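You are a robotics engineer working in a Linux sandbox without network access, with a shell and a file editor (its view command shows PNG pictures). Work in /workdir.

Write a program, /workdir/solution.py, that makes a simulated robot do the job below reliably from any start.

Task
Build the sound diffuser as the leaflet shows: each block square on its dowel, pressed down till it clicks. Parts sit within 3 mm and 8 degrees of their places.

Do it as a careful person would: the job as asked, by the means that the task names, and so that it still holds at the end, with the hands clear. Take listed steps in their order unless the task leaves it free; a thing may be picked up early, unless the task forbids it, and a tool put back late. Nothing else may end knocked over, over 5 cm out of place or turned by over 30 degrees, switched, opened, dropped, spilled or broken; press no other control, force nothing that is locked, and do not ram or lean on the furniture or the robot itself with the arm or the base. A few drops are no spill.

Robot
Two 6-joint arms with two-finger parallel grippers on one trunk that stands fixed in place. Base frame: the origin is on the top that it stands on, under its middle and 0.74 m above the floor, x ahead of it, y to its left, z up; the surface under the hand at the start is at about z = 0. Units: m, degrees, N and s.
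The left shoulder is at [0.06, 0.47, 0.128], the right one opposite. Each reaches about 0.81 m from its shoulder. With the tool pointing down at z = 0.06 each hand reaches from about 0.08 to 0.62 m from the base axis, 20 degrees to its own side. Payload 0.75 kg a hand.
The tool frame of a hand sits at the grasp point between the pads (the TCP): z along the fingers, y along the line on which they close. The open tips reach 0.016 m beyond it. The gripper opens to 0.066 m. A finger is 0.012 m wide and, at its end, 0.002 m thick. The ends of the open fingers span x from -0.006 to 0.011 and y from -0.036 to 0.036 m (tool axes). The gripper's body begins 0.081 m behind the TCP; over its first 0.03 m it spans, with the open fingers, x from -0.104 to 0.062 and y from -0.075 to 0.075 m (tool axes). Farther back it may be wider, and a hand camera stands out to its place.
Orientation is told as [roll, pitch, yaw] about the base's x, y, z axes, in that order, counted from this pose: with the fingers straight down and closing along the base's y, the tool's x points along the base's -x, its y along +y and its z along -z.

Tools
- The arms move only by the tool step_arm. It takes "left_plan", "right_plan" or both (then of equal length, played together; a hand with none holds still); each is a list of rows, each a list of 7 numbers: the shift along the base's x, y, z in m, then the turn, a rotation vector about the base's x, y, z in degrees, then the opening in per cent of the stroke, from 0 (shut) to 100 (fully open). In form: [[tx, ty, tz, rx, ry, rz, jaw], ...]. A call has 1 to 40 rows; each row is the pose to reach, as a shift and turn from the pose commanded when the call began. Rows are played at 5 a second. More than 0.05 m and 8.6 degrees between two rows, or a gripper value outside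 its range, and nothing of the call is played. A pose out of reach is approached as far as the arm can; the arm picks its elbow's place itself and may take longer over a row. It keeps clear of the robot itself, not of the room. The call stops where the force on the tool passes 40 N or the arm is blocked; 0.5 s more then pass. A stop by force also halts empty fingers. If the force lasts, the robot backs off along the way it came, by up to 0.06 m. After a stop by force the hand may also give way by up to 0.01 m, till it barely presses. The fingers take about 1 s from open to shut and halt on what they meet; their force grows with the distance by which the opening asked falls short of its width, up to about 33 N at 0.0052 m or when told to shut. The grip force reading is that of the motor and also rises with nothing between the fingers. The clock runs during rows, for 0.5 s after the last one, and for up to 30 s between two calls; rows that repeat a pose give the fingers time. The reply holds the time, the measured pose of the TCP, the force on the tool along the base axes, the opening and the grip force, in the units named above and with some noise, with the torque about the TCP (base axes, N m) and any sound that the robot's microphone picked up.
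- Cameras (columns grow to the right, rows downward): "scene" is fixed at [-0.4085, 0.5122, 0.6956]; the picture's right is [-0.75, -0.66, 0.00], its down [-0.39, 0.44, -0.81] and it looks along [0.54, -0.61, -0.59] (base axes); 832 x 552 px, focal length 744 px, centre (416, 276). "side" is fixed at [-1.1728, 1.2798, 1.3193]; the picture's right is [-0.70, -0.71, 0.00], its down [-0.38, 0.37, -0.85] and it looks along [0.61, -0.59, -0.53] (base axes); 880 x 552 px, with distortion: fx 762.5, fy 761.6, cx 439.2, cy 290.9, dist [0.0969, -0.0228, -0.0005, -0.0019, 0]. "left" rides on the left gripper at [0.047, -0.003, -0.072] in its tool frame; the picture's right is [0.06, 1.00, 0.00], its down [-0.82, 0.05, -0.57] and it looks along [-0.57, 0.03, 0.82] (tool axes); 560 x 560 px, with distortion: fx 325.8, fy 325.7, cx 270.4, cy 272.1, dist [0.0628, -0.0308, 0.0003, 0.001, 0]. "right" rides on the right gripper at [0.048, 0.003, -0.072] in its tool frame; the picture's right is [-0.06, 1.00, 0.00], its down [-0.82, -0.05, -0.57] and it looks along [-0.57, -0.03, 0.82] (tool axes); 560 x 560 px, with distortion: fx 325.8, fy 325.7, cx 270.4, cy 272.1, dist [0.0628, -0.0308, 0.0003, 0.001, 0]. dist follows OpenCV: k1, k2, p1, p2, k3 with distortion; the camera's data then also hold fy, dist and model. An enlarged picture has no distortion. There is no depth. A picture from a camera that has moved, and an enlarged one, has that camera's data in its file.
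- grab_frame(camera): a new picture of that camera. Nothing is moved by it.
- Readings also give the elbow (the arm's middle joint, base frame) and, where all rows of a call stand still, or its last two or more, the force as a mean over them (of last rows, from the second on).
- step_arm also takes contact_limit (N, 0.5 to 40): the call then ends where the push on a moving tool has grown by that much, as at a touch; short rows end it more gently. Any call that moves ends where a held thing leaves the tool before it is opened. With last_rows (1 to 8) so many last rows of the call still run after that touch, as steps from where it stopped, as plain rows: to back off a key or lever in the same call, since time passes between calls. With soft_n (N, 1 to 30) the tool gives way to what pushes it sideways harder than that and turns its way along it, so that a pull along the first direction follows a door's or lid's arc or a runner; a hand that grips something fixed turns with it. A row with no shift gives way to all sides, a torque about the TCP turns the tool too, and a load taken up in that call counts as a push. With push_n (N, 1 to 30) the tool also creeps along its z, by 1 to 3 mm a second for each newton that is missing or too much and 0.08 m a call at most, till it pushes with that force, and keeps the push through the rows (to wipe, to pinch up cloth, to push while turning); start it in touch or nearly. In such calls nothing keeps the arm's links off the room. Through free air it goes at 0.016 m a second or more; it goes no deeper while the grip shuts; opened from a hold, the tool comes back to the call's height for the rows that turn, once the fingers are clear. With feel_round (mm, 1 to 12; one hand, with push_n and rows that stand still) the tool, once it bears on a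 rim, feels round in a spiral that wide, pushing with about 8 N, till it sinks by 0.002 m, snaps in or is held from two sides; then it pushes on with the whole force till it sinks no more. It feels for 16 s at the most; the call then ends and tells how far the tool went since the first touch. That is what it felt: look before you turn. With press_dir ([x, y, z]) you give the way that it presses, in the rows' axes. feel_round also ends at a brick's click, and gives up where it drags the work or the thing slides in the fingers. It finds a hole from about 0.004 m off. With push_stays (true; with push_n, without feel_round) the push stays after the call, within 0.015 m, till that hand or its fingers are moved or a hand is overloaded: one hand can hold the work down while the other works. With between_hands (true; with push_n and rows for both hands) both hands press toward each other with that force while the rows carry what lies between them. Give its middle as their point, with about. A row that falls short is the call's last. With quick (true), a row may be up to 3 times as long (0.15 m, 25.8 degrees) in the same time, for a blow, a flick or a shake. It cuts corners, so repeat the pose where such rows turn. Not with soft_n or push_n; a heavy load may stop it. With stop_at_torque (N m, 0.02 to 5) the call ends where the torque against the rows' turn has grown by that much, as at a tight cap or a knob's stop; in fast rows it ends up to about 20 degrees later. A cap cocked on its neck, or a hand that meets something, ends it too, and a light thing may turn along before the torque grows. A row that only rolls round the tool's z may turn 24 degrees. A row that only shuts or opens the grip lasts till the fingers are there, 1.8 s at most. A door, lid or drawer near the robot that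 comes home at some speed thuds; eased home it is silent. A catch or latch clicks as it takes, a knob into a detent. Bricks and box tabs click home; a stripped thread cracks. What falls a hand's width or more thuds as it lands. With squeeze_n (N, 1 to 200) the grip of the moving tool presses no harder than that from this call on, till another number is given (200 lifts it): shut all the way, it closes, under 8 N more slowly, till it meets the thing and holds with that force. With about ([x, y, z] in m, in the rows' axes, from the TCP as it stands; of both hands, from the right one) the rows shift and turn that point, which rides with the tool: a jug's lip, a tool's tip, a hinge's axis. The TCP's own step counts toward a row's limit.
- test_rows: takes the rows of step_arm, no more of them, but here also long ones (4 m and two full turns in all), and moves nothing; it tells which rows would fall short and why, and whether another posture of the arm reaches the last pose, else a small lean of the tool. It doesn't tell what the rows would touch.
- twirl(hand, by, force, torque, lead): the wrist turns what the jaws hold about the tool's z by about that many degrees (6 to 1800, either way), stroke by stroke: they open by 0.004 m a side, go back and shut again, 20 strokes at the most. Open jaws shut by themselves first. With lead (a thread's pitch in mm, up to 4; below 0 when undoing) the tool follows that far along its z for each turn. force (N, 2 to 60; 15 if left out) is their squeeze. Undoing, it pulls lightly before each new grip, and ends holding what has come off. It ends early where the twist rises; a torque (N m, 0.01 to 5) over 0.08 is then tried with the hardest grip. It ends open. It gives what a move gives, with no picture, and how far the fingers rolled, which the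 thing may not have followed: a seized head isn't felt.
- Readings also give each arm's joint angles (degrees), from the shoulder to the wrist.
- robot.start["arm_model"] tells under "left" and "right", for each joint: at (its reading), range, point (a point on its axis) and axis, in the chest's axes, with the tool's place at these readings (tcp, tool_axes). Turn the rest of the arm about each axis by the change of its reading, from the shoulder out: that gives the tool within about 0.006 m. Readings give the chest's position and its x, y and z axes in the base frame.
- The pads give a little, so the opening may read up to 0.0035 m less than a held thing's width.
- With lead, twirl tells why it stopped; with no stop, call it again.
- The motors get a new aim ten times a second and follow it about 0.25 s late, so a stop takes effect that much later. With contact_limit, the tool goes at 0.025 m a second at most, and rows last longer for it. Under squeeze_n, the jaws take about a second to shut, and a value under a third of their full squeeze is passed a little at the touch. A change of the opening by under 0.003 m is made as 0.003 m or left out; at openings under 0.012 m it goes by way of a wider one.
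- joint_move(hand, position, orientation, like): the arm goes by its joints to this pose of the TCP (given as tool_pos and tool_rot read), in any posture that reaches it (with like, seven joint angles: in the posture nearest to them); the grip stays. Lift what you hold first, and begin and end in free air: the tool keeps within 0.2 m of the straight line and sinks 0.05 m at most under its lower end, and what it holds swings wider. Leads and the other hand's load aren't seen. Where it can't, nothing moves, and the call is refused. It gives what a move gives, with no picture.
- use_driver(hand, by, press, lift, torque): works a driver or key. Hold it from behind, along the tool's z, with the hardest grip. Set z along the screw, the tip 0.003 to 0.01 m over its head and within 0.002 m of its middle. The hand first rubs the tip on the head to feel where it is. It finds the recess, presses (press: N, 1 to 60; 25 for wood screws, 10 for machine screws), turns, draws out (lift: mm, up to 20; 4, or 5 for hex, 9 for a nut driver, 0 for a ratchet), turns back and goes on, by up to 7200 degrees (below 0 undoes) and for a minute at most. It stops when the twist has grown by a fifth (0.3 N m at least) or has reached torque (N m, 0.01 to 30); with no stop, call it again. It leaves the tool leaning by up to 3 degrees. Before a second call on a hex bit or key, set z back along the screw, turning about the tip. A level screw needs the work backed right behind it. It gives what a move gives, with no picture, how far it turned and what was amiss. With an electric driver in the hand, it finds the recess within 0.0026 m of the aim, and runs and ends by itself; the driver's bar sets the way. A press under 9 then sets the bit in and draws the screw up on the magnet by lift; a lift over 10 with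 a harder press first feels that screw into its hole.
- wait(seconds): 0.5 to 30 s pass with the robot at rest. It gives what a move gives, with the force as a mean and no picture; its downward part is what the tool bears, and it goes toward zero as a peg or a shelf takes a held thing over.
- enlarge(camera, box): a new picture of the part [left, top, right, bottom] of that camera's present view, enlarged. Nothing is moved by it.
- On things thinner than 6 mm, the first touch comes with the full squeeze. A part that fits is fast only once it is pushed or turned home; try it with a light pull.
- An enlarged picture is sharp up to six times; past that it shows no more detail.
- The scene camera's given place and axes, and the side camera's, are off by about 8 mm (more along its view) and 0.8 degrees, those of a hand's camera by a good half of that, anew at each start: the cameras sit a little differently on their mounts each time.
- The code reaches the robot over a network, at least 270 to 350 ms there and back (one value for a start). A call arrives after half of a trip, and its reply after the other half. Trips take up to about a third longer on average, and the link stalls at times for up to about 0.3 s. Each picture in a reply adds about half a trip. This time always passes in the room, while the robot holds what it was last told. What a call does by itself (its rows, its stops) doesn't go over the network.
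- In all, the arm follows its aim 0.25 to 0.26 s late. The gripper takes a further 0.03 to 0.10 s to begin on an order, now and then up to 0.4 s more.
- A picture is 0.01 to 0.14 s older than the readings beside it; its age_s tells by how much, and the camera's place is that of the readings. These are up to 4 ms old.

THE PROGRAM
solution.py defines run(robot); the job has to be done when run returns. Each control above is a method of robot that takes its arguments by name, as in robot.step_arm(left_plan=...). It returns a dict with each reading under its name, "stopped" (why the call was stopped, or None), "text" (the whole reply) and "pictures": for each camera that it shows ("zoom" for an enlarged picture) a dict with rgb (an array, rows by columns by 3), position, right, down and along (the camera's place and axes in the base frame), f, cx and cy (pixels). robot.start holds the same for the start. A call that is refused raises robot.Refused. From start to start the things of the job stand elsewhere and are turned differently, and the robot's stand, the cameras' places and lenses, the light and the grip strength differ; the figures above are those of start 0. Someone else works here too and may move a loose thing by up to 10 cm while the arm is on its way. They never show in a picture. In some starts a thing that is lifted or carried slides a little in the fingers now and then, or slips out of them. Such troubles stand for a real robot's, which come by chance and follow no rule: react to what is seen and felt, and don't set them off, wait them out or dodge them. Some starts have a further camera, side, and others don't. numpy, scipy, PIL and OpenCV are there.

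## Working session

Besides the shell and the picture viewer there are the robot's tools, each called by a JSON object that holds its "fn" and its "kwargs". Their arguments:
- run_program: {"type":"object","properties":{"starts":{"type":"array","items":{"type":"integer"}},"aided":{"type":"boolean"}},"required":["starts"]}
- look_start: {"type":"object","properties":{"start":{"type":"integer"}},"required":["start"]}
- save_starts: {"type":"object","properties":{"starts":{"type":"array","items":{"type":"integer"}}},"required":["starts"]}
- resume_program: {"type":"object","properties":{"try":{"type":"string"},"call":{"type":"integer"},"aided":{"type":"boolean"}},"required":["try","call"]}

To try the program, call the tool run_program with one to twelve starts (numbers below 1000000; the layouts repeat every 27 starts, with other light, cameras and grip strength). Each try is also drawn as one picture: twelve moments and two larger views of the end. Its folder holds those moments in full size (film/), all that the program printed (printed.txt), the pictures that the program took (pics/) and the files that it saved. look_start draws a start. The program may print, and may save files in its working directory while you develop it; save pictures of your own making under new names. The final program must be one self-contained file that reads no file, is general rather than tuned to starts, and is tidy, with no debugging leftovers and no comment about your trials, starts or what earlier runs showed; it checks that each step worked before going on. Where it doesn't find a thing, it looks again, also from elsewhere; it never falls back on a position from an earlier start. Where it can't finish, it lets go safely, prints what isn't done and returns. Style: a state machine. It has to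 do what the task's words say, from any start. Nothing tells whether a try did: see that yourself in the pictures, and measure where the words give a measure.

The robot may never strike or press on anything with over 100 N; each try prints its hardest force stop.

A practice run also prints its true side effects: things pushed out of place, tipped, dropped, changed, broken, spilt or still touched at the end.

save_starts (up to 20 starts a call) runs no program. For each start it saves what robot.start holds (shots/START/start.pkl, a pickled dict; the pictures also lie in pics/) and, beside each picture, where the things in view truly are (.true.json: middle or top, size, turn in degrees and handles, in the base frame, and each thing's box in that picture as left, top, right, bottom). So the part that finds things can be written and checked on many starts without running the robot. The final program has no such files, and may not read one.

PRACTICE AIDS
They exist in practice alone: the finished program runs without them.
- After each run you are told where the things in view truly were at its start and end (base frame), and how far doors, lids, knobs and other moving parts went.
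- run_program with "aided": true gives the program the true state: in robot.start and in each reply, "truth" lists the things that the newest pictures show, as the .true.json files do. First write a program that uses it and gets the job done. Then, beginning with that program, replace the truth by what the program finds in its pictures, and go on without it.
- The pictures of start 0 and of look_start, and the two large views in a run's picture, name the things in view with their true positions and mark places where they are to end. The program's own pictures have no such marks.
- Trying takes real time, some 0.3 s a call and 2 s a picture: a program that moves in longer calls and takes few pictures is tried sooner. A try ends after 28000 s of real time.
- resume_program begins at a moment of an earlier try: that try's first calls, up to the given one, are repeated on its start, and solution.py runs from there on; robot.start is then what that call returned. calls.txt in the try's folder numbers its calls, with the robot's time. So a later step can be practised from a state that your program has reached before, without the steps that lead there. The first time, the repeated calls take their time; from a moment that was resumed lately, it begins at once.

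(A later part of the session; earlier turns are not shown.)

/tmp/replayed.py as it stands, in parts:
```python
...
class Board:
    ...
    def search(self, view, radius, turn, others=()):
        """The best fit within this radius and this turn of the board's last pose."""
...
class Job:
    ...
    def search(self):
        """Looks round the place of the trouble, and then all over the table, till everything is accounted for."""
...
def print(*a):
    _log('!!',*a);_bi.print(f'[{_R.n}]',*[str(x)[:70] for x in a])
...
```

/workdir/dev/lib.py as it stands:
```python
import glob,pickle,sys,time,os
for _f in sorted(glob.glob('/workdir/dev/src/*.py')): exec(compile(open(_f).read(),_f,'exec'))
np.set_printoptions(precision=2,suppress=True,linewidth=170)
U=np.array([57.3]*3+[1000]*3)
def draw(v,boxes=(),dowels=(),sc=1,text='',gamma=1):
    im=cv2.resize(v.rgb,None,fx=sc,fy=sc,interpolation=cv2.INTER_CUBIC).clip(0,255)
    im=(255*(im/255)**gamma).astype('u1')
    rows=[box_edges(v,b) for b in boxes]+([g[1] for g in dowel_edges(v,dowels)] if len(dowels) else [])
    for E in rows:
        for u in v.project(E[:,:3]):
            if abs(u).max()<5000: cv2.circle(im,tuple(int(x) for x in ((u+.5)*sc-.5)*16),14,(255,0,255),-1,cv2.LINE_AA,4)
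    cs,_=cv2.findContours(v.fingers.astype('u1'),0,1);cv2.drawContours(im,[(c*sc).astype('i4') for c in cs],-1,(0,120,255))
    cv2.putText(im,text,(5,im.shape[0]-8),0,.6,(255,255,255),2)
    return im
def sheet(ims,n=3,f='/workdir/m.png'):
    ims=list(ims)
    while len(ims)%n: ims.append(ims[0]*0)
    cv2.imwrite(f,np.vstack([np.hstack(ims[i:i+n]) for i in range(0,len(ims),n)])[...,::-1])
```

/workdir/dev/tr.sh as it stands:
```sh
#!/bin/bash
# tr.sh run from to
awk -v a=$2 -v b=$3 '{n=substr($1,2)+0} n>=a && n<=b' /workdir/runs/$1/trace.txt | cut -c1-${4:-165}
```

{"fn": "run_program", "kwargs": {"starts": [114,115,116,118,120,121,122,123,125,113,119,127]}}

```text
start 114: the program ran to its end; ended at 2327 s after 1201 calls; force stops 0; side effects: none; picture: runs/029_start114/film.png
truly, at the start (base frame, m): dowel board middle [0.286, 0.01, 0.02], turned -90.0 degrees; cream block middle [0.544, 0.276, 0.015], turned -47.0 degrees; cream block middle [0.221, -0.469, 0.015], turned -62.0 degrees; cream block middle [0.359, 0.283, 0.015], turned 89.0 degrees; cream block middle [0.256, -0.328, 0.015], turned 64.0 degrees; yellow block middle [0.365, -0.483, 0.019], turned -27.0 degrees; yellow block middle [0.13, 0.217, 0.019], turned -143.0 degrees; yellow block middle [0.106, -0.029, 0.019], turned -62.0 degrees; yellow block middle [0.12, 0.129, 0.019], turned 77.0 degrees; red block middle [0.468, -0.455, 0.019], turned 19.0 degrees; red block middle [0.408, -0.155, 0.019], turned 158.0 degrees; red block middle [0.129, -0.266, 0.019], turned -40.0 degrees; red block middle [0.035, 0.223, 0.019], turned -143.0 degrees; teal block middle [0.245, -0.22, 0.019], turned -172.0 degrees; teal block middle [0.442, -0.06, 0.019], turned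 -95.0 degrees; teal block middle [0.038, -0.258, 0.019], turned 68.0 degrees
truly, at the end (base frame, m): dowel board middle [0.286, 0.01, 0.02], turned -90.0 degrees; cream block middle [0.287, -0.03, 0.042], turned -90.0 degrees; cream block middle [0.327, 0.05, 0.042], turned 180.0 degrees; cream block middle [0.207, 0.01, 0.042], turned 0.0 degrees; cream block middle [0.247, 0.09, 0.042], turned 90.0 degrees; yellow block middle [0.327, -0.03, 0.052], turned 90.0 degrees; yellow block middle [0.207, -0.03, 0.052], turned 0.0 degrees; yellow block middle [0.286, -0.07, 0.052], turned -90.0 degrees; yellow block middle [0.247, 0.05, 0.052], turned -90.0 degrees; red block middle [0.246, -0.07, 0.062], turned -90.0 degrees; red block middle [0.327, 0.09, 0.062], turned -180.0 degrees; red block middle [0.287, 0.01, 0.062], turned -180.0 degrees; red block middle [0.207, 0.05, 0.062], turned 90.0 degrees; teal block middle [0.206, -0.07, 0.072], turned -90.0 degrees; teal block middle [0.327, 0.01, 0.072], turned -90.0 degrees; teal block middle [0.287, 0.09, 0.072], turned -90.0 degrees
[98] take: missed the cream block
[908] insert: the teal block doesn't go down
[1201] All blocks are pressed home.
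seated 20 cpu 180

start 115: the program ran to its end; ended at 2171 s after 1057 calls; force stops 0; side effects: none; picture: runs/029_start115/film.png
truly, at the start (base frame, m): dowel board middle [0.377, 0.037, 0.02], turned -94.0 degrees; cream block middle [0.164, 0.169, 0.015], turned -92.0 degrees; cream block middle [0.234, -0.343, 0.015], turned -63.0 degrees; cream block middle [0.259, 0.29, 0.015], turned 82.0 degrees; cream block middle [0.285, -0.163, 0.015], turned -106.0 degrees; yellow block middle [0.348, -0.197, 0.019], turned -93.0 degrees; yellow block middle [0.159, 0.288, 0.019], turned 37.0 degrees; yellow block middle [0.206, 0.084, 0.019], turned 122.0 degrees; yellow block middle [0.594, 0.381, 0.019], turned 44.0 degrees; red block middle [0.078, 0.088, 0.019], turned -86.0 degrees; red block middle [0.433, -0.425, 0.019], turned -113.0 degrees; red block middle [0.098, -0.083, 0.019], turned -177.0 degrees; red block middle [0.342, 0.227, 0.019], turned -5.0 degrees; teal block middle [0.423, -0.216, 0.019], turned -107.0 degrees; teal block middle [0.375, 0.331, 0.019], turned -153.0 degrees; teal block middle [0.56, -0.174, 0.019], turned 155.0 degrees
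truly, at the end (base frame, m): dowel board middle [0.376, 0.038, 0.02], turned -94.0 degrees; cream block middle [0.374, -0.002, 0.042], turned -94.0 degrees; cream block middle [0.343, 0.121, 0.042], turned -94.0 degrees; cream block middle [0.42, 0.075, 0.042], turned 86.0 degrees; cream block middle [0.297, 0.044, 0.042], turned -4.0 degrees; yellow block middle [0.371, -0.042, 0.052], turned -94.0 degrees; yellow block middle [0.34, 0.081, 0.052], turned -93.0 degrees; yellow block middle [0.294, 0.004, 0.052], turned 86.0 degrees; yellow block middle [0.414, -0.005, 0.052], turned 176.0 degrees; red block middle [0.377, 0.038, 0.062], turned -4.0 degrees; red block middle [0.331, -0.039, 0.062], turned -94.0 degrees; red block middle [0.3, 0.084, 0.062], turned 86.0 degrees; red block middle [0.423, 0.115, 0.062], turned -4.0 degrees; teal block middle [0.417, 0.035, 0.072], turned -4.0 degrees; teal block middle [0.291, -0.036, 0.072], turned -94.0 degrees; teal block middle [0.337, 0.041, 0.072], turned -94.0 degrees
[1057] All blocks are pressed home.
seated 20 cpu 231

start 116: the program ran to its end; ended at 2146 s after 1040 calls; force stops 0; side effects: none; picture: runs/029_start116/film.png
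truly, at the start (base frame, m): dowel board middle [0.336, 0.01, 0.02], turned -90.0 degrees; cream block middle [0.264, 0.276, 0.015], turned -87.0 degrees; cream block middle [0.123, 0.169, 0.015], turned 16.0 degrees; cream block middle [0.18, 0.252, 0.015], turned -180.0 degrees; cream block middle [0.373, -0.383, 0.015], turned -47.0 degrees; yellow block middle [0.271, -0.246, 0.019], turned 58.0 degrees; yellow block middle [0.118, -0.055, 0.019], turned 25.0 degrees; yellow block middle [0.146, -0.17, 0.019], turned -176.0 degrees; yellow block middle [0.562, 0.27, 0.019], turned 160.0 degrees; red block middle [0.137, -0.312, 0.019], turned 97.0 degrees; red block middle [0.22, -0.148, 0.019], turned -101.0 degrees; red block middle [0.305, -0.454, 0.019], turned 102.0 degrees; red block middle [0.404, 0.226, 0.019], turned 62.0 degrees; teal block middle [0.608, -0.342, 0.019], turned 31.0 degrees; teal block middle [0.116, 0.023, 0.019], turned 19.0 degrees; teal block middle [0.486, -0.016, 0.019], turned 47.0 degrees
truly, at the end (base frame, m): dowel board middle [0.336, 0.01, 0.02], turned -90.0 degrees; cream block middle [0.257, 0.01, 0.042], turned -180.0 degrees; cream block middle [0.337, -0.03, 0.042], turned 0.0 degrees; cream block middle [0.297, 0.09, 0.042], turned 180.0 degrees; cream block middle [0.377, 0.05, 0.042], turned 0.0 degrees; yellow block middle [0.377, -0.03, 0.052], turned -90.0 degrees; yellow block middle [0.257, -0.03, 0.052], turned 0.0 degrees; yellow block middle [0.337, -0.07, 0.052], turned 180.0 degrees; yellow block middle [0.297, 0.05, 0.052], turned 180.0 degrees; red block middle [0.257, 0.05, 0.062], turned -90.0 degrees; red block middle [0.297, -0.07, 0.062], turned 90.0 degrees; red block middle [0.337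, 0.01, 0.062], turned 90.0 degrees; red block middle [0.377, 0.09, 0.062], turned 0.0 degrees; teal block middle [0.257, -0.07, 0.072], turned -90.0 degrees; teal block middle [0.377, 0.01, 0.072], turned -180.0 degrees; teal block middle [0.297, 0.01, 0.072], turned -90.0 degrees
[1040] All blocks are pressed home.
seated 20 cpu 236

start 118: the program ran to its end; ended at 2252 s after 1086 calls; force stops 0; side effects: none; picture: runs/029_start118/film.png
truly, at the start (base frame, m): dowel board middle [0.336, 0.01, 0.02], turned -90.0 degrees; cream block middle [0.489, -0.024, 0.015], turned -43.0 degrees; cream block middle [0.156, 0.034, 0.015], turned -94.0 degrees; cream block middle [0.089, 0.035, 0.015], turned -10.0 degrees; cream block middle [0.397, -0.272, 0.015], turned 116.0 degrees; yellow block middle [0.148, -0.149, 0.019], turned -28.0 degrees; yellow block middle [0.301, 0.219, 0.019], turned -21.0 degrees; yellow block middle [0.4, -0.168, 0.019], turned -119.0 degrees; yellow block middle [0.347, 0.304, 0.019], turned -169.0 degrees; red block middle [0.324, -0.291, 0.019], turned -72.0 degrees; red block middle [0.047, -0.258, 0.019], turned -56.0 degrees; red block middle [0.175, -0.339, 0.019], turned 100.0 degrees; red block middle [0.161, -0.069, 0.019], turned -43.0 degrees; teal block middle [0.461, -0.408, 0.019], turned -53.0 degrees; teal block middle [0.206, 0.179, 0.019], turned -13.0 degrees; teal block middle [0.313, -0.388, 0.019], turned 132.0 degrees
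truly, at the end (base frame, m): dowel board middle [0.335, 0.01, 0.02], turned -90.0 degrees; cream block middle [0.256, 0.01, 0.042], turned -90.0 degrees; cream block middle [0.336, -0.03, 0.042], turned -90.0 degrees; cream block middle [0.376, 0.05, 0.042], turned -90.0 degrees; cream block middle [0.296, 0.09, 0.042], turned 180.0 degrees; yellow block middle [0.336, -0.07, 0.052], turned 0.0 degrees; yellow block middle [0.256, -0.03, 0.052], turned 0.0 degrees; yellow block middle [0.376, -0.03, 0.052], turned 90.0 degrees; yellow block middle [0.296, 0.05, 0.052], turned -180.0 degrees; red block middle [0.296, -0.07, 0.062], turned 90.0 degrees; red block middle [0.336, 0.01, 0.062], turned 0.0 degrees; red block middle [0.256, 0.05, 0.062], turned -90.0 degrees; red block middle [0.376, 0.09, 0.062], turned -90.0 degrees; teal block middle [0.296, 0.01, 0.072], turned 90.0 degrees; teal block middle [0.336, 0.09, 0.072], turned 90.0 degrees; teal block middle [0.256, -0.07, 0.072], turned 0.0 degrees
[146] take: missed the cream block
[1086] All blocks are pressed home.
seated 20 cpu 254

start 120: the program ran to its end; ended at 2043 s after 1002 calls; force stops 0; side effects: none; picture: runs/029_start120/film.png
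truly, at the start (base frame, m): dowel board middle [0.377, 0.066, 0.02], turned -97.0 degrees; cream block middle [0.491, 0.236, 0.015], turned -18.0 degrees; cream block middle [0.204, 0.065, 0.015], turned 62.0 degrees; cream block middle [0.206, 0.155, 0.015], turned 170.0 degrees; cream block middle [0.103, -0.073, 0.015], turned 55.0 degrees; yellow block middle [0.481, -0.313, 0.019], turned -156.0 degrees; yellow block middle [0.1, 0.274, 0.019], turned -44.0 degrees; yellow block middle [0.186, -0.022, 0.019], turned -21.0 degrees; yellow block middle [0.219, 0.321, 0.019], turned -139.0 degrees; red block middle [0.063, -0.226, 0.019], turned 0.0 degrees; red block middle [0.228, -0.394, 0.019], turned -147.0 degrees; red block middle [0.076, -0.32, 0.019], turned -159.0 degrees; red block middle [0.407, 0.266, 0.019], turned -133.0 degrees; teal block middle [0.362, -0.137, 0.019], turned 39.0 degrees; teal block middle [0.217, 0.231, 0.019], turned 8.0 degrees; teal block middle [0.482, -0.176, 0.019], turned 65.0 degrees
truly, at the end (base frame, m): dowel board middle [0.376, 0.065, 0.02], turned -97.0 degrees; cream block middle [0.422, 0.1, 0.042], turned -7.0 degrees; cream block middle [0.298, 0.075, 0.042], turned -7.0 degrees; cream block middle [0.372, 0.025, 0.042], turned 172.0 degrees; cream block middle [0.348, 0.15, 0.042], turned -7.0 degrees; yellow block middle [0.343, 0.11, 0.052], turned 83.0 degrees; yellow block middle [0.367, -0.014, 0.052], turned -98.0 degrees; yellow block middle [0.293, 0.036, 0.052], turned -7.0 degrees; yellow block middle [0.412, 0.02, 0.052], turned 173.0 degrees; red block middle [0.328, -0.009, 0.062], turned -97.0 degrees; red block middle [0.377, 0.065, 0.062], turned 172.0 degrees; red block middle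 [0.303, 0.115, 0.062], turned -7.0 degrees; red block middle [0.427, 0.139, 0.062], turned -7.0 degrees; teal block middle [0.288, -0.004, 0.072], turned -98.0 degrees; teal block middle [0.388, 0.144, 0.072], turned 83.0 degrees; teal block middle [0.417, 0.06, 0.072], turned -7.0 degrees
[476] line_up: the red block has slid to the fingertips
[1002] All blocks are pressed home.
seated 20 cpu 238

start 121: the program ran to its end; ended at 2285 s after 1086 calls; force stops 0; side effects: none; picture: runs/029_start121/film.png
truly, at the start (base frame, m): dowel board middle [0.374, -0.074, 0.02], turned 97.0 degrees; cream block middle [0.116, 0.173, 0.015], turned 110.0 degrees; cream block middle [0.186, -0.004, 0.015], turned -79.0 degrees; cream block middle [0.476, 0.221, 0.015], turned 52.0 degrees; cream block middle [0.177, -0.135, 0.015], turned -92.0 degrees; yellow block middle [0.34, -0.399, 0.019], turned -94.0 degrees; yellow block middle [0.24, 0.149, 0.019], turned 31.0 degrees; yellow block middle [0.065, -0.302, 0.019], turned 21.0 degrees; yellow block middle [0.346, 0.087, 0.019], turned -178.0 degrees; red block middle [0.086, -0.194, 0.019], turned -143.0 degrees; red block middle [0.209, -0.466, 0.019], turned -137.0 degrees; red block middle [0.183, -0.242, 0.019], turned -69.0 degrees; red block middle [0.466, 0.124, 0.019], turned -46.0 degrees; teal block middle [0.319, -0.259, 0.019], turned -2.0 degrees; teal block middle [0.328, 0.231, 0.019], turned -83.0 degrees; teal block middle [0.428, -0.275, 0.019], turned 47.0 degrees
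truly, at the end (base frame, m): dowel board middle [0.373, -0.074, 0.02], turned 97.0 degrees; cream block middle [0.421, -0.148, 0.042], turned 7.0 degrees; cream block middle [0.337, -0.118, 0.042], turned -173.0 degrees; cream block middle [0.367, -0.034, 0.042], turned 7.0 degrees; cream block middle [0.451, -0.064, 0.042], turned -173.0 degrees; yellow block middle [0.327, -0.039, 0.052], turned -83.0 degrees; yellow block middle [0.446, -0.024, 0.052], turned -173.0 degrees; yellow block middle [0.416, -0.109, 0.052], turned -173.0 degrees; yellow block middle [0.362, 0.006, 0.052], turned -173.0 degrees; red block middle [0.456, -0.104, 0.062], turned 97.0 degrees; red block middle [0.372, -0.074, 0.062], turned -83.0 degrees; red block middle [0.342, -0.158, 0.062], turned 7.0 degrees; red block middle [0.402, 0.01, 0.062], turned 97.0 degrees; teal block middle [0.382, -0.153, 0.072], turned 97.0 degrees; teal block middle [0.411, -0.069, 0.072], turned -173.0 degrees; teal block middle [0.441, 0.015, 0.072], turned -173.0 degrees
[392] peek: the red block isn't where it was
[1086] All blocks are pressed home.
seated 20 cpu 297

start 122: the program ran to its end; ended at 2083 s after 992 calls; force stops 0; side effects: none; picture: runs/029_start122/film.png
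truly, at the start (base frame, m): dowel board middle [0.313, 0.057, 0.02], turned 1.0 degrees; cream block middle [0.428, 0.32, 0.015], turned 174.0 degrees; cream block middle [0.081, 0.041, 0.015], turned 180.0 degrees; cream block middle [0.095, 0.266, 0.015], turned -20.0 degrees; cream block middle [0.148, 0.05, 0.015], turned 152.0 degrees; yellow block middle [0.021, -0.139, 0.019], turned 59.0 degrees; yellow block middle [0.401, 0.232, 0.019], turned -103.0 degrees; yellow block middle [0.071, -0.308, 0.019], turned 77.0 degrees; yellow block middle [0.2, 0.258, 0.019], turned 158.0 degrees; red block middle [0.202, -0.116, 0.019], turned 119.0 degrees; red block middle [0.474, -0.196, 0.019], turned -51.0 degrees; red block middle [0.329, -0.292, 0.019], turned 92.0 degrees; red block middle [0.328, 0.346, 0.019], turned 134.0 degrees; teal block middle [0.449, -0.401, 0.019], turned -178.0 degrees; teal block middle [0.083, 0.141, 0.019], turned 157.0 degrees; teal block middle [0.34, -0.182, 0.019], turned 18.0 degrees
truly, at the end (base frame, m): dowel board middle [0.312, 0.058, 0.02], turned 1.0 degrees; cream block middle [0.233, 0.018, 0.042], turned 91.0 degrees; cream block middle [0.352, 0.059, 0.042], turned -89.0 degrees; cream block middle [0.272, 0.098, 0.042], turned 91.0 degrees; cream block middle [0.313, -0.021, 0.042], turned -180.0 degrees; yellow block middle [0.273, 0.018, 0.052], turned 91.0 degrees; yellow block middle [0.392, 0.059, 0.052], turned -89.0 degrees; yellow block middle [0.353, -0.021, 0.052], turned -89.0 degrees; yellow block middle [0.352, 0.099, 0.052], turned 0.0 degrees; red block middle [0.232, 0.098, 0.062], turned 0.0 degrees; red block middle [0.312, 0.059, 0.062], turned -180.0 degrees; red block middle [0.393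, 0.019, 0.062], turned 180.0 degrees; red block middle [0.273, -0.022, 0.062], turned 1.0 degrees; teal block middle [0.313, 0.019, 0.072], turned 0.0 degrees; teal block middle [0.312, 0.099, 0.072], turned 1.0 degrees; teal block middle [0.232, 0.058, 0.072], turned 1.0 degrees
[992] All blocks are pressed home.
seated 20 cpu 234

start 123: the program ran to its end; ended at 1975 s after 987 calls; force stops 0; side effects: none; picture: runs/029_start123/film.png
truly, at the start (base frame, m): dowel board middle [0.372, 0.017, 0.02], turned 89.0 degrees; cream block middle [0.102, 0.037, 0.015], turned -114.0 degrees; cream block middle [0.062, -0.2, 0.015], turned 22.0 degrees; cream block middle [0.31, 0.217, 0.015], turned 61.0 degrees; cream block middle [0.197, -0.305, 0.015], turned -22.0 degrees; yellow block middle [0.337, -0.224, 0.019], turned 127.0 degrees; yellow block middle [0.09, 0.286, 0.019], turned -80.0 degrees; yellow block middle [0.454, -0.276, 0.019], turned -179.0 degrees; yellow block middle [0.427, 0.205, 0.019], turned -7.0 degrees; red block middle [0.086, -0.099, 0.019], turned 93.0 degrees; red block middle [0.259, -0.22, 0.019], turned 91.0 degrees; red block middle [0.241, -0.494, 0.019], turned 65.0 degrees; red block middle [0.232, 0.242, 0.019], turned 71.0 degrees; teal block middle [0.082, -0.293, 0.019], turned 165.0 degrees; teal block middle [0.179, 0.118, 0.019], turned 134.0 degrees; teal block middle [0.178, -0.041, 0.019], turned -162.0 degrees
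truly, at the end (base frame, m): dowel board middle [0.371, 0.017, 0.02], turned 89.0 degrees; cream block middle [0.45, 0.016, 0.042], turned -91.0 degrees; cream block middle [0.409, -0.063, 0.042], turned -1.0 degrees; cream block middle [0.33, -0.022, 0.042], turned -1.0 degrees; cream block middle [0.371, 0.057, 0.042], turned 89.0 degrees; yellow block middle [0.331, 0.058, 0.052], turned 89.0 degrees; yellow block middle [0.371, 0.097, 0.052], turned 179.0 degrees; yellow block middle [0.41, -0.023, 0.052], turned 179.0 degrees; yellow block middle [0.451, 0.056, 0.052], turned 179.0 degrees; red block middle [0.411, 0.097, 0.062], turned 89.0 degrees; red block middle [0.45, -0.024, 0.062], turned -91.0 degrees; red block middle [0.37, 0.017, 0.062], turned -1.0 degrees; red block middle [0.329, -0.062, 0.062], turned -1.0 degrees; teal block middle [0.41, 0.017, 0.072], turned 179.0 degrees; teal block middle [0.451, 0.096, 0.072], turned -91.0 degrees; teal block middle [0.33, 0.018, 0.072], turned 179.0 degrees
[987] All blocks are pressed home.
seated 20 cpu 215

start 125: the program ran to its end; ended at 2431 s after 1121 calls; force stops 0; side effects: none; picture: runs/029_start125/film.png
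truly, at the start (base frame, m): dowel board middle [0.286, 0.06, 0.02], turned -90.0 degrees; cream block middle [0.055, 0.297, 0.015], turned 169.0 degrees; cream block middle [0.397, -0.132, 0.015], turned 29.0 degrees; cream block middle [0.424, 0.358, 0.015], turned 91.0 degrees; cream block middle [0.079, 0.063, 0.015], turned -22.0 degrees; yellow block middle [0.012, -0.223, 0.019], turned 9.0 degrees; yellow block middle [0.098, 0.124, 0.019], turned 3.0 degrees; yellow block middle [0.522, -0.314, 0.019], turned 121.0 degrees; yellow block middle [0.172, 0.26, 0.019], turned 85.0 degrees; red block middle [0.125, -0.19, 0.019], turned 152.0 degrees; red block middle [0.057, -0.086, 0.019], turned 20.0 degrees; red block middle [0.198, -0.323, 0.019], turned -139.0 degrees; red block middle [0.447, 0.249, 0.019], turned -111.0 degrees; teal block middle [0.233, -0.154, 0.019], turned -125.0 degrees; teal block middle [0.445, 0.06, 0.019], turned -94.0 degrees; teal block middle [0.381, -0.211, 0.019], turned -153.0 degrees
truly, at the end (base frame, m): dowel board middle [0.285, 0.06, 0.02], turned -90.0 degrees; cream block middle [0.246, 0.14, 0.042], turned 91.0 degrees; cream block middle [0.206, 0.06, 0.042], turned 0.0 degrees; cream block middle [0.326, 0.101, 0.042], turned 1.0 degrees; cream block middle [0.287, 0.02, 0.042], turned 1.0 degrees; yellow block middle [0.287, -0.02, 0.052], turned -90.0 degrees; yellow block middle [0.207, 0.02, 0.052], turned -180.0 degrees; yellow block middle [0.246, 0.1, 0.052], turned 0.0 degrees; yellow block middle [0.327, 0.021, 0.052], turned 90.0 degrees; red block middle [0.286, 0.06, 0.062], turned 0.0 degrees; red block middle [0.206, 0.1, 0.062], turned -180.0 degrees; red block middle [0.247, -0.02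, 0.062], turned 91.0 degrees; red block middle [0.326, 0.141, 0.062], turned -180.0 degrees; teal block middle [0.286, 0.14, 0.072], turned 0.0 degrees; teal block middle [0.326, 0.061, 0.072], turned -90.0 degrees; teal block middle [0.207, -0.02, 0.072], turned -90.0 degrees
[498] take: stopped in row 5 (right hand): the held thing left the tool; the
[924] set_down: stopped in row 13 (right hand): the held thing left the tool
[1031] take: stopped in row 5 (left hand): the held thing left the tool; the 
[1052] take: stopped in row 5 (right hand): the held thing left the tool; the
[1121] All blocks are pressed home.
seated 20 cpu 332

start 113: the program ran to its end; ended at 2567 s after 1204 calls; force stops 0; side effects: none; picture: runs/029_start113/film.png
truly, at the start (base frame, m): dowel board middle [0.336, 0.06, 0.02], turned -90.0 degrees; cream block middle [0.103, 0.279, 0.015], turned 73.0 degrees; cream block middle [0.264, -0.225, 0.015], turned -53.0 degrees; cream block middle [0.381, 0.288, 0.015], turned 105.0 degrees; cream block middle [0.156, 0.004, 0.015], turned -127.0 degrees; yellow block middle [0.068, -0.14, 0.019], turned 125.0 degrees; yellow block middle [0.451, 0.245, 0.019], turned -21.0 degrees; yellow block middle [0.153, -0.151, 0.019], turned 83.0 degrees; yellow block middle [0.227, 0.26, 0.019], turned -15.0 degrees; red block middle [0.321, -0.11, 0.019], turned 51.0 degrees; red block middle [0.342, -0.434, 0.019], turned 4.0 degrees; red block middle [0.457, -0.363, 0.019], turned 36.0 degrees; red block middle [0.164, 0.111, 0.019], turned 3.0 degrees; teal block middle [0.116, -0.245, 0.019], turned 117.0 degrees; teal block middle [0.502, 0.41, 0.019], turned -154.0 degrees; teal block middle [0.431, -0.248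, 0.019], turned -32.0 degrees
truly, at the end (base frame, m): dowel board middle [0.335, 0.061, 0.02], turned -90.0 degrees; cream block middle [0.376, 0.101, 0.042], turned -180.0 degrees; cream block middle [0.256, 0.061, 0.042], turned 0.0 degrees; cream block middle [0.297, 0.141, 0.042], turned 90.0 degrees; cream block middle [0.336, 0.021, 0.042], turned 180.0 degrees; yellow block middle [0.376, 0.021, 0.052], turned 90.0 degrees; yellow block middle [0.296, 0.101, 0.052], turned 0.0 degrees; yellow block middle [0.336, -0.019, 0.052], turned 0.0 degrees; yellow block middle [0.256, 0.021, 0.052], turned 1.0 degrees; red block middle [0.256, 0.101, 0.062], turned -180.0 degrees; red block middle [0.296, -0.019, 0.062], turned 90.0 degrees; red block middle [0.377, 0.141, 0.062], turned 180.0 degrees; red block middle [0.336, 0.061, 0.062], turned 0.0 degrees; teal block middle [0.337, 0.141, 0.072], turned -180.0 degrees; teal block middle [0.256, -0.019, 0.072], turned 90.0 degrees; teal block middle [0.376, 0.061, 0.072], turned 0.0 degrees
[367] line_up: the left hand can't get to where the yellow block needs it
[495] line_up: stopped in row 6 (right hand): the held thing left the tool; 
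[510] peek: the red block isn't where it was
[1023] take: stopped in row 5 (right hand): the held thing left the tool; the
[1204] All blocks are pressed home.
seated 20 cpu 387

start 119: the program ran to its end; ended at 2588 s after 1211 calls; force stops 0; side effects: none; picture: runs/029_start119/film.png
truly, at the start (base frame, m): dowel board middle [0.336, 0.06, 0.02], turned -90.0 degrees; cream block middle [0.114, 0.358, 0.015], turned -108.0 degrees; cream block middle [0.183, -0.24, 0.015], turned 136.0 degrees; cream block middle [0.306, 0.352, 0.015], turned 93.0 degrees; cream block middle [0.243, -0.173, 0.015], turned 88.0 degrees; yellow block middle [0.133, -0.057, 0.019], turned -115.0 degrees; yellow block middle [0.154, 0.185, 0.019], turned -146.0 degrees; yellow block middle [0.313, -0.222, 0.019], turned -87.0 degrees; yellow block middle [0.475, 0.251, 0.019], turned -147.0 degrees; red block middle [0.324, -0.122, 0.019], turned 87.0 degrees; red block middle [0.242, -0.38, 0.019], turned -159.0 degrees; red block middle [0.419, -0.236, 0.019], turned -146.0 degrees; red block middle [0.533, 0.351, 0.019], turned -127.0 degrees; teal block middle [0.462, -0.102, 0.019], turned 127.0 degrees; teal block middle [0.16, 0.062, 0.019], turned -116.0 degrees; teal block middle [0.404, -0.318, 0.019], turned -2.0 degrees
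truly, at the end (base frame, m): dowel board middle [0.335, 0.059, 0.02], turned -90.0 degrees; cream block middle [0.376, 0.1, 0.042], turned 0.0 degrees; cream block middle [0.296, 0.139, 0.042], turned -90.0 degrees; cream block middle [0.336, 0.019, 0.042], turned -89.0 degrees; cream block middle [0.256, 0.059, 0.042], turned -180.0 degrees; yellow block middle [0.337, -0.021, 0.052], turned 0.0 degrees; yellow block middle [0.376, 0.02, 0.052], turned -89.0 degrees; yellow block middle [0.296, 0.099, 0.052], turned -180.0 degrees; yellow block middle [0.256, 0.019, 0.052], turned 1.0 degrees; red block middle [0.297, -0.021, 0.062], turned 90.0 degrees; red block middle [0.256, 0.099, 0.062], turned 1.0 degrees; red block middle [0.336, 0.059, 0.062], turned -179.0 degrees; red block middle [0.376, 0.14, 0.062], turned -180.0 degrees; teal block middle [0.257, -0.021, 0.072], turned -90.0 degrees; teal block middle [0.336, 0.139, 0.072], turned -90.0 degrees; teal block middle [0.296, 0.059, 0.072], turned -90.0 degrees
[146] approach: the brown block isn't where it was
[440] line_up: the left hand can't get to where the yellow block needs it
[469] line_up: the yellow block has slid to the fingertips
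[811] take: stopped in row 6 (right hand): the held thing left the tool; the
[1211] All blocks are pressed home.
seated 20 cpu 277

start 127: the program ran to its end; ended at 2518 s after 1217 calls; force stops 0; side effects: none; picture: runs/029_start127/film.png
truly, at the start (base frame, m): dowel board middle [0.352, 0.028, 0.02], turned -87.0 degrees; cream block middle [0.528, 0.312, 0.015], turned -99.0 degrees; cream block middle [0.351, -0.323, 0.015], turned -41.0 degrees; cream block middle [0.401, 0.314, 0.015], turned 179.0 degrees; cream block middle [0.178, -0.055, 0.015], turned 67.0 degrees; yellow block middle [0.123, -0.299, 0.019], turned -48.0 degrees; yellow block middle [0.245, 0.265, 0.019], turned -169.0 degrees; yellow block middle [0.406, -0.445, 0.019], turned 127.0 degrees; yellow block middle [0.319, 0.308, 0.019], turned 8.0 degrees; red block middle [0.279, -0.405, 0.019], turned 175.0 degrees; red block middle [0.366, -0.174, 0.019], turned 89.0 degrees; red block middle [0.553, -0.26, 0.019], turned -47.0 degrees; red block middle [0.147, 0.022, 0.019], turned -175.0 degrees; teal block middle [0.472, -0.149, 0.019], turned 16.0 degrees; teal block middle [0.402, 0.212, 0.019], turned -51.0 degrees; teal block middle [0.111, -0.198, 0.019], turned 151.0 degrees
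truly, at the end (base frame, m): dowel board middle [0.35, 0.027, 0.02], turned -87.0 degrees; cream block middle [0.389, 0.069, 0.042], turned -177.0 degrees; cream block middle [0.307, 0.105, 0.042], turned 3.0 degrees; cream block middle [0.353, -0.013, 0.042], turned -177.0 degrees; cream block middle [0.271, 0.023, 0.042], turned 93.0 degrees; yellow block middle [0.393, -0.011, 0.052], turned -178.0 degrees; yellow block middle [0.309, 0.065, 0.052], turned 3.0 degrees; yellow block middle [0.273, -0.017, 0.052], turned 93.0 degrees; yellow block middle [0.355, -0.053, 0.052], turned -177.0 degrees; red block middle [0.351, 0.027, 0.062], turned 3.0 degrees; red block middle [0.315, -0.055, 0.062], turned 93.0 degrees; red block middle [0.269, 0.063, 0.062], turned -87.0 degrees; red block middle [0.387, 0.109, 0.062], turned 3.0 degrees; teal block middle [0.311, 0.025, 0.072], turned -87.0 degrees; teal block middle [0.391, 0.029, 0.072], turned 93.0 degrees; teal block middle [0.347, 0.107, 0.072], turned 93.0 degrees
[189] take: missed the yellow block
[1217] All blocks are pressed home.
seated 20 cpu 347
```

```bash
cd /workdir/dev; ./tr.sh 029_start114 88 112 170; echo; ./tr.sh 029_start114 780 925 150 | grep -v 'hold fits\|board fits\|settle' | head -60; echo;  ./tr.sh 029_start113 352 385 150; cat e4.py
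```

```text
[88 212]  hold fits1 sup0.74 n52 [-0.1  0.2  0.8  0.1 -0.2 -0.5]
[88 212]  board fits7 sup0.73 n58 [ 0.2 -0.3 -0.1 -0.4 -0.4  0.7]
[88 212]    foot [ 0.4 -0.1  0.4]
[88 212] SEATED cream [ 0.4 -0.1  0.4] [-0.9 -0.  -0.3]
[91 218] MOVE cream [ 257 -329   15] z[0. 0. 1.] yaw64 h2.0 right lean18 r0 d16 0.29 0.26 (2, 0) [249.3  90.1  42.8] cpu17
[95 227]  seen fits2 sup0.98 n43 [ 0.1 -0.2  0.4  0.5  1.3  0.6] 5.1
[97 232]    settle 0 0.83
[98 234] !! take: missed the cream block
[103 243]  search right 0.90/212 [276.2  10.4  27.3] -90.28
[103 243]  board fits7 sup0.91 n213 [-0. -0.  0.  0.  0. -0.]
[111 258] SEARCHED missing [] new ['cream [ 293 -409   16] z[-0.  0.  1.] yaw58 h2.0'] gone ['cream [ 258 -328   16] z[-0. -0.  1.] yaw65 h5.1']
[111 258] MOVE cream [ 293 -409   16] z[-0.  0.  1.] yaw58 h2.0 right lean18 r0 d16 0.26 0.26 (2, 0) [248.6  90.5  42.5] cpu19

[784 1576] MOVE teal [  79 -241   45] z[0. 0. 1.] yaw180 h2.0 left lean40 r0 d26 0.19 0.27 (1, 0) [288.4  90.1  73.2] cpu122
[789 1592]  seen fits2 sup1.00 n57 [-0.5  0.2 -0.1 -1.1  0.5  1.9] 3.5
[805 1621]    foot [-1.1 -2.1 58.8]
[810 1628]    foot [-1.6 -1.9 39.5]
[814 1634]    foot [-0.2 -1.  19. ]
[819 1642]    foot [-0.3  1.9 11.6]
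[825 1651]    foot [ 0.1  1.8 11.6]
[831 1660]    foot [-0.1  1.  11.8]
[837 1669]    foot [ 0.1  1.3 11.9]
[843 1678]    foot [-2.1  0.3 11.7]
[849 1687]    foot [ 1.3 -0.1 11.7]
[854 1694]    foot [ 0.4  1.6 11.2]
[860 1703]    foot [-0.7 -0.4 11.5]
[866 1712]    foot [ 1.4  0.7 11.6]
[872 1721]    foot [-2.5  1.1 11.8]
[878 1730]    foot [ 0.1 -1.3 11.6]
[884 1739]    foot [ 0.7  1.2 11.8]
[890 1748]    foot [-2.1 -0.6 11.6]
[896 1757]    foot [ 2.9  0.2 12. ]
[902 1766]    foot [-2.1  2.2 11.6]
[908 1775]    foot [-1.4 -1.2 11.5]
[908 1775] !! insert: the teal block doesn't go down
[919 1798]  search left 0.91/289 [275.8   9.9  28.1] -90.45

[355 755] MOVE yellow [ 200 -125   25] z[0. 0. 1.] yaw-60 h2.0 left lean10 r0 d30 0.13 0.41 (0, 3) [374.1  20.6  53. ] cpu86
[359 767]  seen fits2 sup1.00 n48 [-0.   0.2 -0.3 -3.2  0.4 -0.3] 5.6
[364 776]    settle 3 0.43
[367 779]  hold fits44 sup0.98 n86 [-0.4  0.6 -0.1 -2.7 -0.9 -3.8]
[367 779] !! line_up: the left hand can't get to where the yellow block needs it
[370 784]  hold fits1 sup0.98 n86 [ 0.1 -0.1  0.  -0.1 -0.   0. ]
[372 787]  hold fits1 sup1.00 n88 [-0.   0.1  0.1  0.1  0.  -0. ]
[378 798]  search left 0.90/274 [322.2  60.4  27.1] -89.91
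[378 798]  board fits7 sup0.90 n276 [-0. -0. -0.  0. -0. -0.]


_op=Job.press
def _press(self):
    r=_op(self)
    if self.arm.clicked:
        self.arm.follow([self.arm.q]);held,B=self.held,self.world.board.pose
        with contextlib.suppress(Trouble):
            self.sight();_log('SEATED',self.move.block.colour,self.foot_offset()*1e3,(self.world.board.pose[:3,:3].T@self.arm.pose[:3,0]).round(1))
        self.held,self.world.board.pose=held,B
    return r
_press.__name__='press';Job.press=_press
```

```bash
cd /workdir/dev; grep 'MOVE teal\|SEATED teal\|SEARCHED' ../runs/029_start114/trace.txt | cut -c1-150 | tail -22; grep -h SEATED ../runs/029_start*/trace.txt | python3 -c "
import sys,re,numpy as np
A=np.array([[float(x) for x in re.findall(r'\[([^\]]*)\]',l)[1].split()] for l in sys.stdin]);print(len(A),np.percentile(A,[0,1,50,99,100],axis=0))"; grep -c TAMPED ../runs/029_start*/trace.txt; cat endv.py
```

```text
[111 258] SEARCHED missing [] new ['cream [ 293 -409   16] z[-0.  0.  1.] yaw58 h2.0'] gone ['cream [ 258 -328   16] z[-0. -0.  1.] yaw65 h5.1']
[559 1150] MOVE teal [ 245 -216   17] z[0.99 0.13 0.  ] yaw7 h0.0 right lean56 r0 d34 0.07 2.67 None [ 244. -192.   45.] cpu85
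[561 1156] MOVE teal [ 245 -220   19] z[-0.99 -0.13 -0.  ] yaw-173 h2.0 right lean-48 r0 d34 0.23 2.56 None [ 244. -192.   45.] cpu88
[577 1194] MOVE teal [ 244 -192   45] z[0. 0. 1.] yaw-30 h2.0 right lean18 r0 d16 0.08 0.16 (3, 4) [208.1 -69.7  73.4] cpu89
[602 1237] SEATED teal [-0.1  0.4  0. ] [ 0.  -0.9 -0.3]
[605 1243] MOVE teal [444 -63  18] z[-0.1 -1.   0. ] yaw-96 h0.9 right lean56 r0 d34 0.16 2.88 None [ 244. -180.   45.] cpu95
[607 1251] MOVE teal [444 -60  20] z[-0.09 -1.   -0.  ] yaw-95 h3.5 right lean-56 r0 d34 0.14 2.86 None [ 244. -180.   45.] cpu98
[621 1281] MOVE teal [ 243 -180   45] z[0. 0. 1.] yaw-60 h2.0 right lean18 r0 d16 0.12 0.16 (0, 2) [327.8  10.6  73.7] cpu99
[652 1332] SEATED teal [ 0.1  1.  -0.6] [-0.  -1.  -0.3]
[655 1338] MOVE teal [ 545 -295   19] z[ 0.54 -0.84  0.  ] yaw-57 h0.5 right lean48 r0 d34 0.16 2.86 None [ 540. -288.   45.] cpu104
[657 1344] MOVE teal [ 545 -296   20] z[ 0.54 -0.84  0.01] yaw-57 h3.1 right lean48 r0 d34 0.16 2.86 None [ 536. -288.   45.] cpu106
[672 1377] MOVE teal [ 536 -289   45] z[0. 0. 1.] yaw120 h2.0 right lean18 r0 d16 0.09 0.22 (2, 2) [247.8  10.7  73.2] cpu106
[762 1521] SEATED teal [-0.2  1.  -0.4] [-0.  -0.9 -0.4]
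[765 1527] MOVE teal [  37 -258   17] z[ 0.38  0.92 -0.  ] yaw68 h0.9 right lean48 r0 d34 0.05 2.98 None [  80. -240.   45.] cpu119
[768 1540] MOVE teal [  38 -259   18] z[ 0.38  0.93 -0.01] yaw68 h3.0 right lean56 r0 d34 0.05 3.01 None [  80. -240.   45.] cpu122
[784 1576] MOVE teal [  79 -241   45] z[0. 0. 1.] yaw180 h2.0 left lean40 r0 d26 0.19 0.27 (1, 0) [288.4  90.1  73.2] cpu122
[927 1818] SEARCHED missing [] new [] gone []
[927 1818] MOVE teal [  79 -242   45] z[0. 0. 1.] yaw-90 h2.0 left lean40 r0 d13 0.27 0.8 (1, 0) [288.6  89.8  72.9] cpu135
[986 1916] SEATED teal [-0.4 -0.9  0.3] [ 0.   0.8 -0.7]
236 [[-2.8  -1.3  -0.9 ]
 [-1.73 -1.1  -0.8 ]
 [-0.    0.1  -0.2 ]
 [ 1.3   1.2   0.8 ]
 [ 1.9   1.6   1.3 ]]
../runs/029_start113/trace.txt:0
../runs/029_start114/trace.txt:0
../runs/029_start115/trace.txt:0
../runs/029_start116/trace.txt:0
../runs/029_start118/trace.txt:0
../runs/029_start119/trace.txt:0
../runs/029_start120/trace.txt:0
../runs/029_start121/trace.txt:0
../runs/029_start122/trace.txt:0
../runs/029_start123/trace.txt:0
../runs/029_start125/trace.txt:0
../runs/029_start127/trace.txt:0
"""endv.py run: the finished boards, cropped from each try's last film frame"""
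from lib import *
from replay import records
ims=[]
for d in sorted(glob.glob(f'/workdir/runs/{sys.argv[1]}_*'),key=lambda d:int(d.split('start')[-1])):
    im=cv2.imread(sorted(glob.glob(d+'/film/*'))[-1])[...,::-1];t=np.float32(im)
    m=cv2.blur(np.float32((t[...,0]>2.2*t[...,1])&(t[...,0]>45)),(61,61))*cv2.blur(np.float32(t[...,1]>1.7*t[...,0]),(61,61));m[int(.72*len(m)):]=0;m[:,:im.shape[1]//3]=0
    r,c=np.unravel_index(m.argmax(),m.shape);r=max(r,75);crop=cv2.resize(im[r-70:r+80,c-85:c+85],None,fx=2.3,fy=2.3,interpolation=cv2.INTER_CUBIC)
    crop=np.uint8(255*np.clip(crop/np.percentile(crop,99),0,1)**.65);cv2.putText(crop,d.split('_')[-1],(5,20),0,.7,(255,255,255),2);ims.append(crop)
sheet(ims,4)
```

```bash
cd /workdir/dev; cat > t56.py <<'E'
import glob,re,collections,numpy as np
D=collections.defaultdict(list);big=[]
for f in sorted(glob.glob('/workdir/runs/02[3569]_start*/trace.txt')):
    cur=None
    for l in open(f):
        m=re.search(r'MOVE (\w+) .* (left|right) lean(-?\d+) r\S+ d(\d+) \S+ \S+ (\(\d, \d\)|None)',l)
        if m:
            cur=[f[14:26],l[:12],m[1],m[2],int(m[3]),m[4],m[5],[]] if m[5]!='None' else None
            if cur: D[cur[2],cur[4]].append(cur)
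        m=re.search(r'foot \[(.*)\]',l)
        if m and cur:
            v=[float(x) for x in m[1].split()]
            if 2<v[2]<14.5: cur[7].append(v)
for k in sorted(D):
    n=np.array([len(c[7]) for c in D[k] if c[7]])
    if len(n): print(k,len(n),'mean %.1f'%n.mean(),'first %.0f%%'%(100*(n==1).mean()),'max',n.max())
    big+=[c for c in D[k] if len(c[7])>6]
for c in big: print(c[:7],len(c[7]),c[7][-1])
E
python3 t56.py; python3 endv.py 029
```

```text
('brown', 10) 2 mean 1.5 first 50% max 2
('brown', 18) 131 mean 1.5 first 76% max 10
('brown', 26) 19 mean 2.3 first 58% max 13
('brown', 33) 16 mean 1.1 first 94% max 2
('brown', 40) 4 mean 2.5 first 50% max 4
('cream', 10) 17 mean 3.7 first 76% max 16
('cream', 18) 157 mean 1.4 first 83% max 16
('cream', 26) 21 mean 1.9 first 76% max 16
('cream', 33) 1 mean 1.0 first 100% max 1
('cream', 40) 2 mean 8.5 first 50% max 16
('red', 10) 1 mean 1.0 first 100% max 1
('red', 18) 179 mean 1.4 first 85% max 16
('red', 26) 6 mean 1.2 first 83% max 2
('red', 33) 1 mean 1.0 first 100% max 1
('teal', 10) 2 mean 1.0 first 100% max 1
('teal', 18) 152 mean 1.7 first 79% max 16
('teal', 26) 16 mean 1.3 first 69% max 2
('teal', 33) 9 mean 1.3 first 67% max 2
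('teal', 40) 3 mean 7.7 first 33% max 16
('yellow', 10) 21 mean 1.0 first 95% max 2
('yellow', 18) 164 mean 1.2 first 81% max 3
('yellow', 26) 1 mean 1.0 first 100% max 1
('yellow', 33) 5 mean 1.0 first 100% max 1
['025_start31/', '[2212 4559] ', 'brown', 'right', 18, '29', '(0, 4)'] 10 [-0.5, -0.5, 4.2]
['023_start4/t', '[1225 2448] ', 'brown', 'left', 26, '15', '(1, 1)'] 13 [-1.1, -0.0, 5.8]
['025_start31/', '[259 494] MO', 'cream', 'right', 10, '17', '(3, 2)'] 16 [-0.2, -5.7, 12.2]
['025_start31/', '[384 693] MO', 'cream', 'right', 10, '17', '(3, 2)'] 16 [0.4, -4.6, 12.4]
['025_start31/', '[715 1267] M', 'cream', 'right', 10, '17', '(3, 2)'] 16 [-0.4, -5.0, 12.1]
['025_start31/', '[119 261] MO', 'cream', 'right', 18, '16', '(3, 2)'] 16 [-1.0, -5.0, 12.4]
['025_start31/', '[996 1750] M', 'cream', 'left', 18, '16', '(2, 0)'] 7 [-0.5, 1.1, 7.8]
['025_start31/', '[509 892] MO', 'cream', 'right', 26, '15', '(3, 2)'] 16 [-0.9, -5.4, 12.7]
['025_start31/', '[840 1467] M', 'cream', 'left', 40, '13', '(3, 2)'] 16 [1.3, -3.9, 11.9]
['025_start66/', '[595 1264] M', 'red', 'left', 18, '16', '(1, 2)'] 16 [0.0, -2.5, 11.8]
['026_start61/', '[675 1526] M', 'red', 'left', 18, '16', '(1, 2)'] 16 [-1.5, 1.1, 12.0]
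['023_start19/', '[802 1734] M', 'teal', 'left', 18, '16', '(0, 2)'] 14 [0.4, 0.1, 4.7]
['023_start4/t', '[779 1603] M', 'teal', 'left', 18, '16', '(0, 2)'] 16 [-1.1, -0.5, 11.0]
['025_start29/', '[880 1958] M', 'teal', 'left', 18, '16', '(0, 2)'] 10 [-0.2, -0.3, 6.0]
['026_start56/', '[896 1981] M', 'teal', 'left', 18, '16', '(2, 2)'] 7 [-0.1, 0.8, 4.2]
['029_start114', '[672 1377] M', 'teal', 'right', 18, '16', '(2, 2)'] 12 [0.3, 0.5, 5.2]
['029_start127', '[895 1947] M', 'teal', 'left', 18, '16', '(0, 2)'] 10 [-0.0, 0.8, 4.5]
['029_start114', '[784 1576] M', 'teal', 'left', 40, '26', '(1, 0)'] 16 [-1.4, -1.2, 11.5]
```

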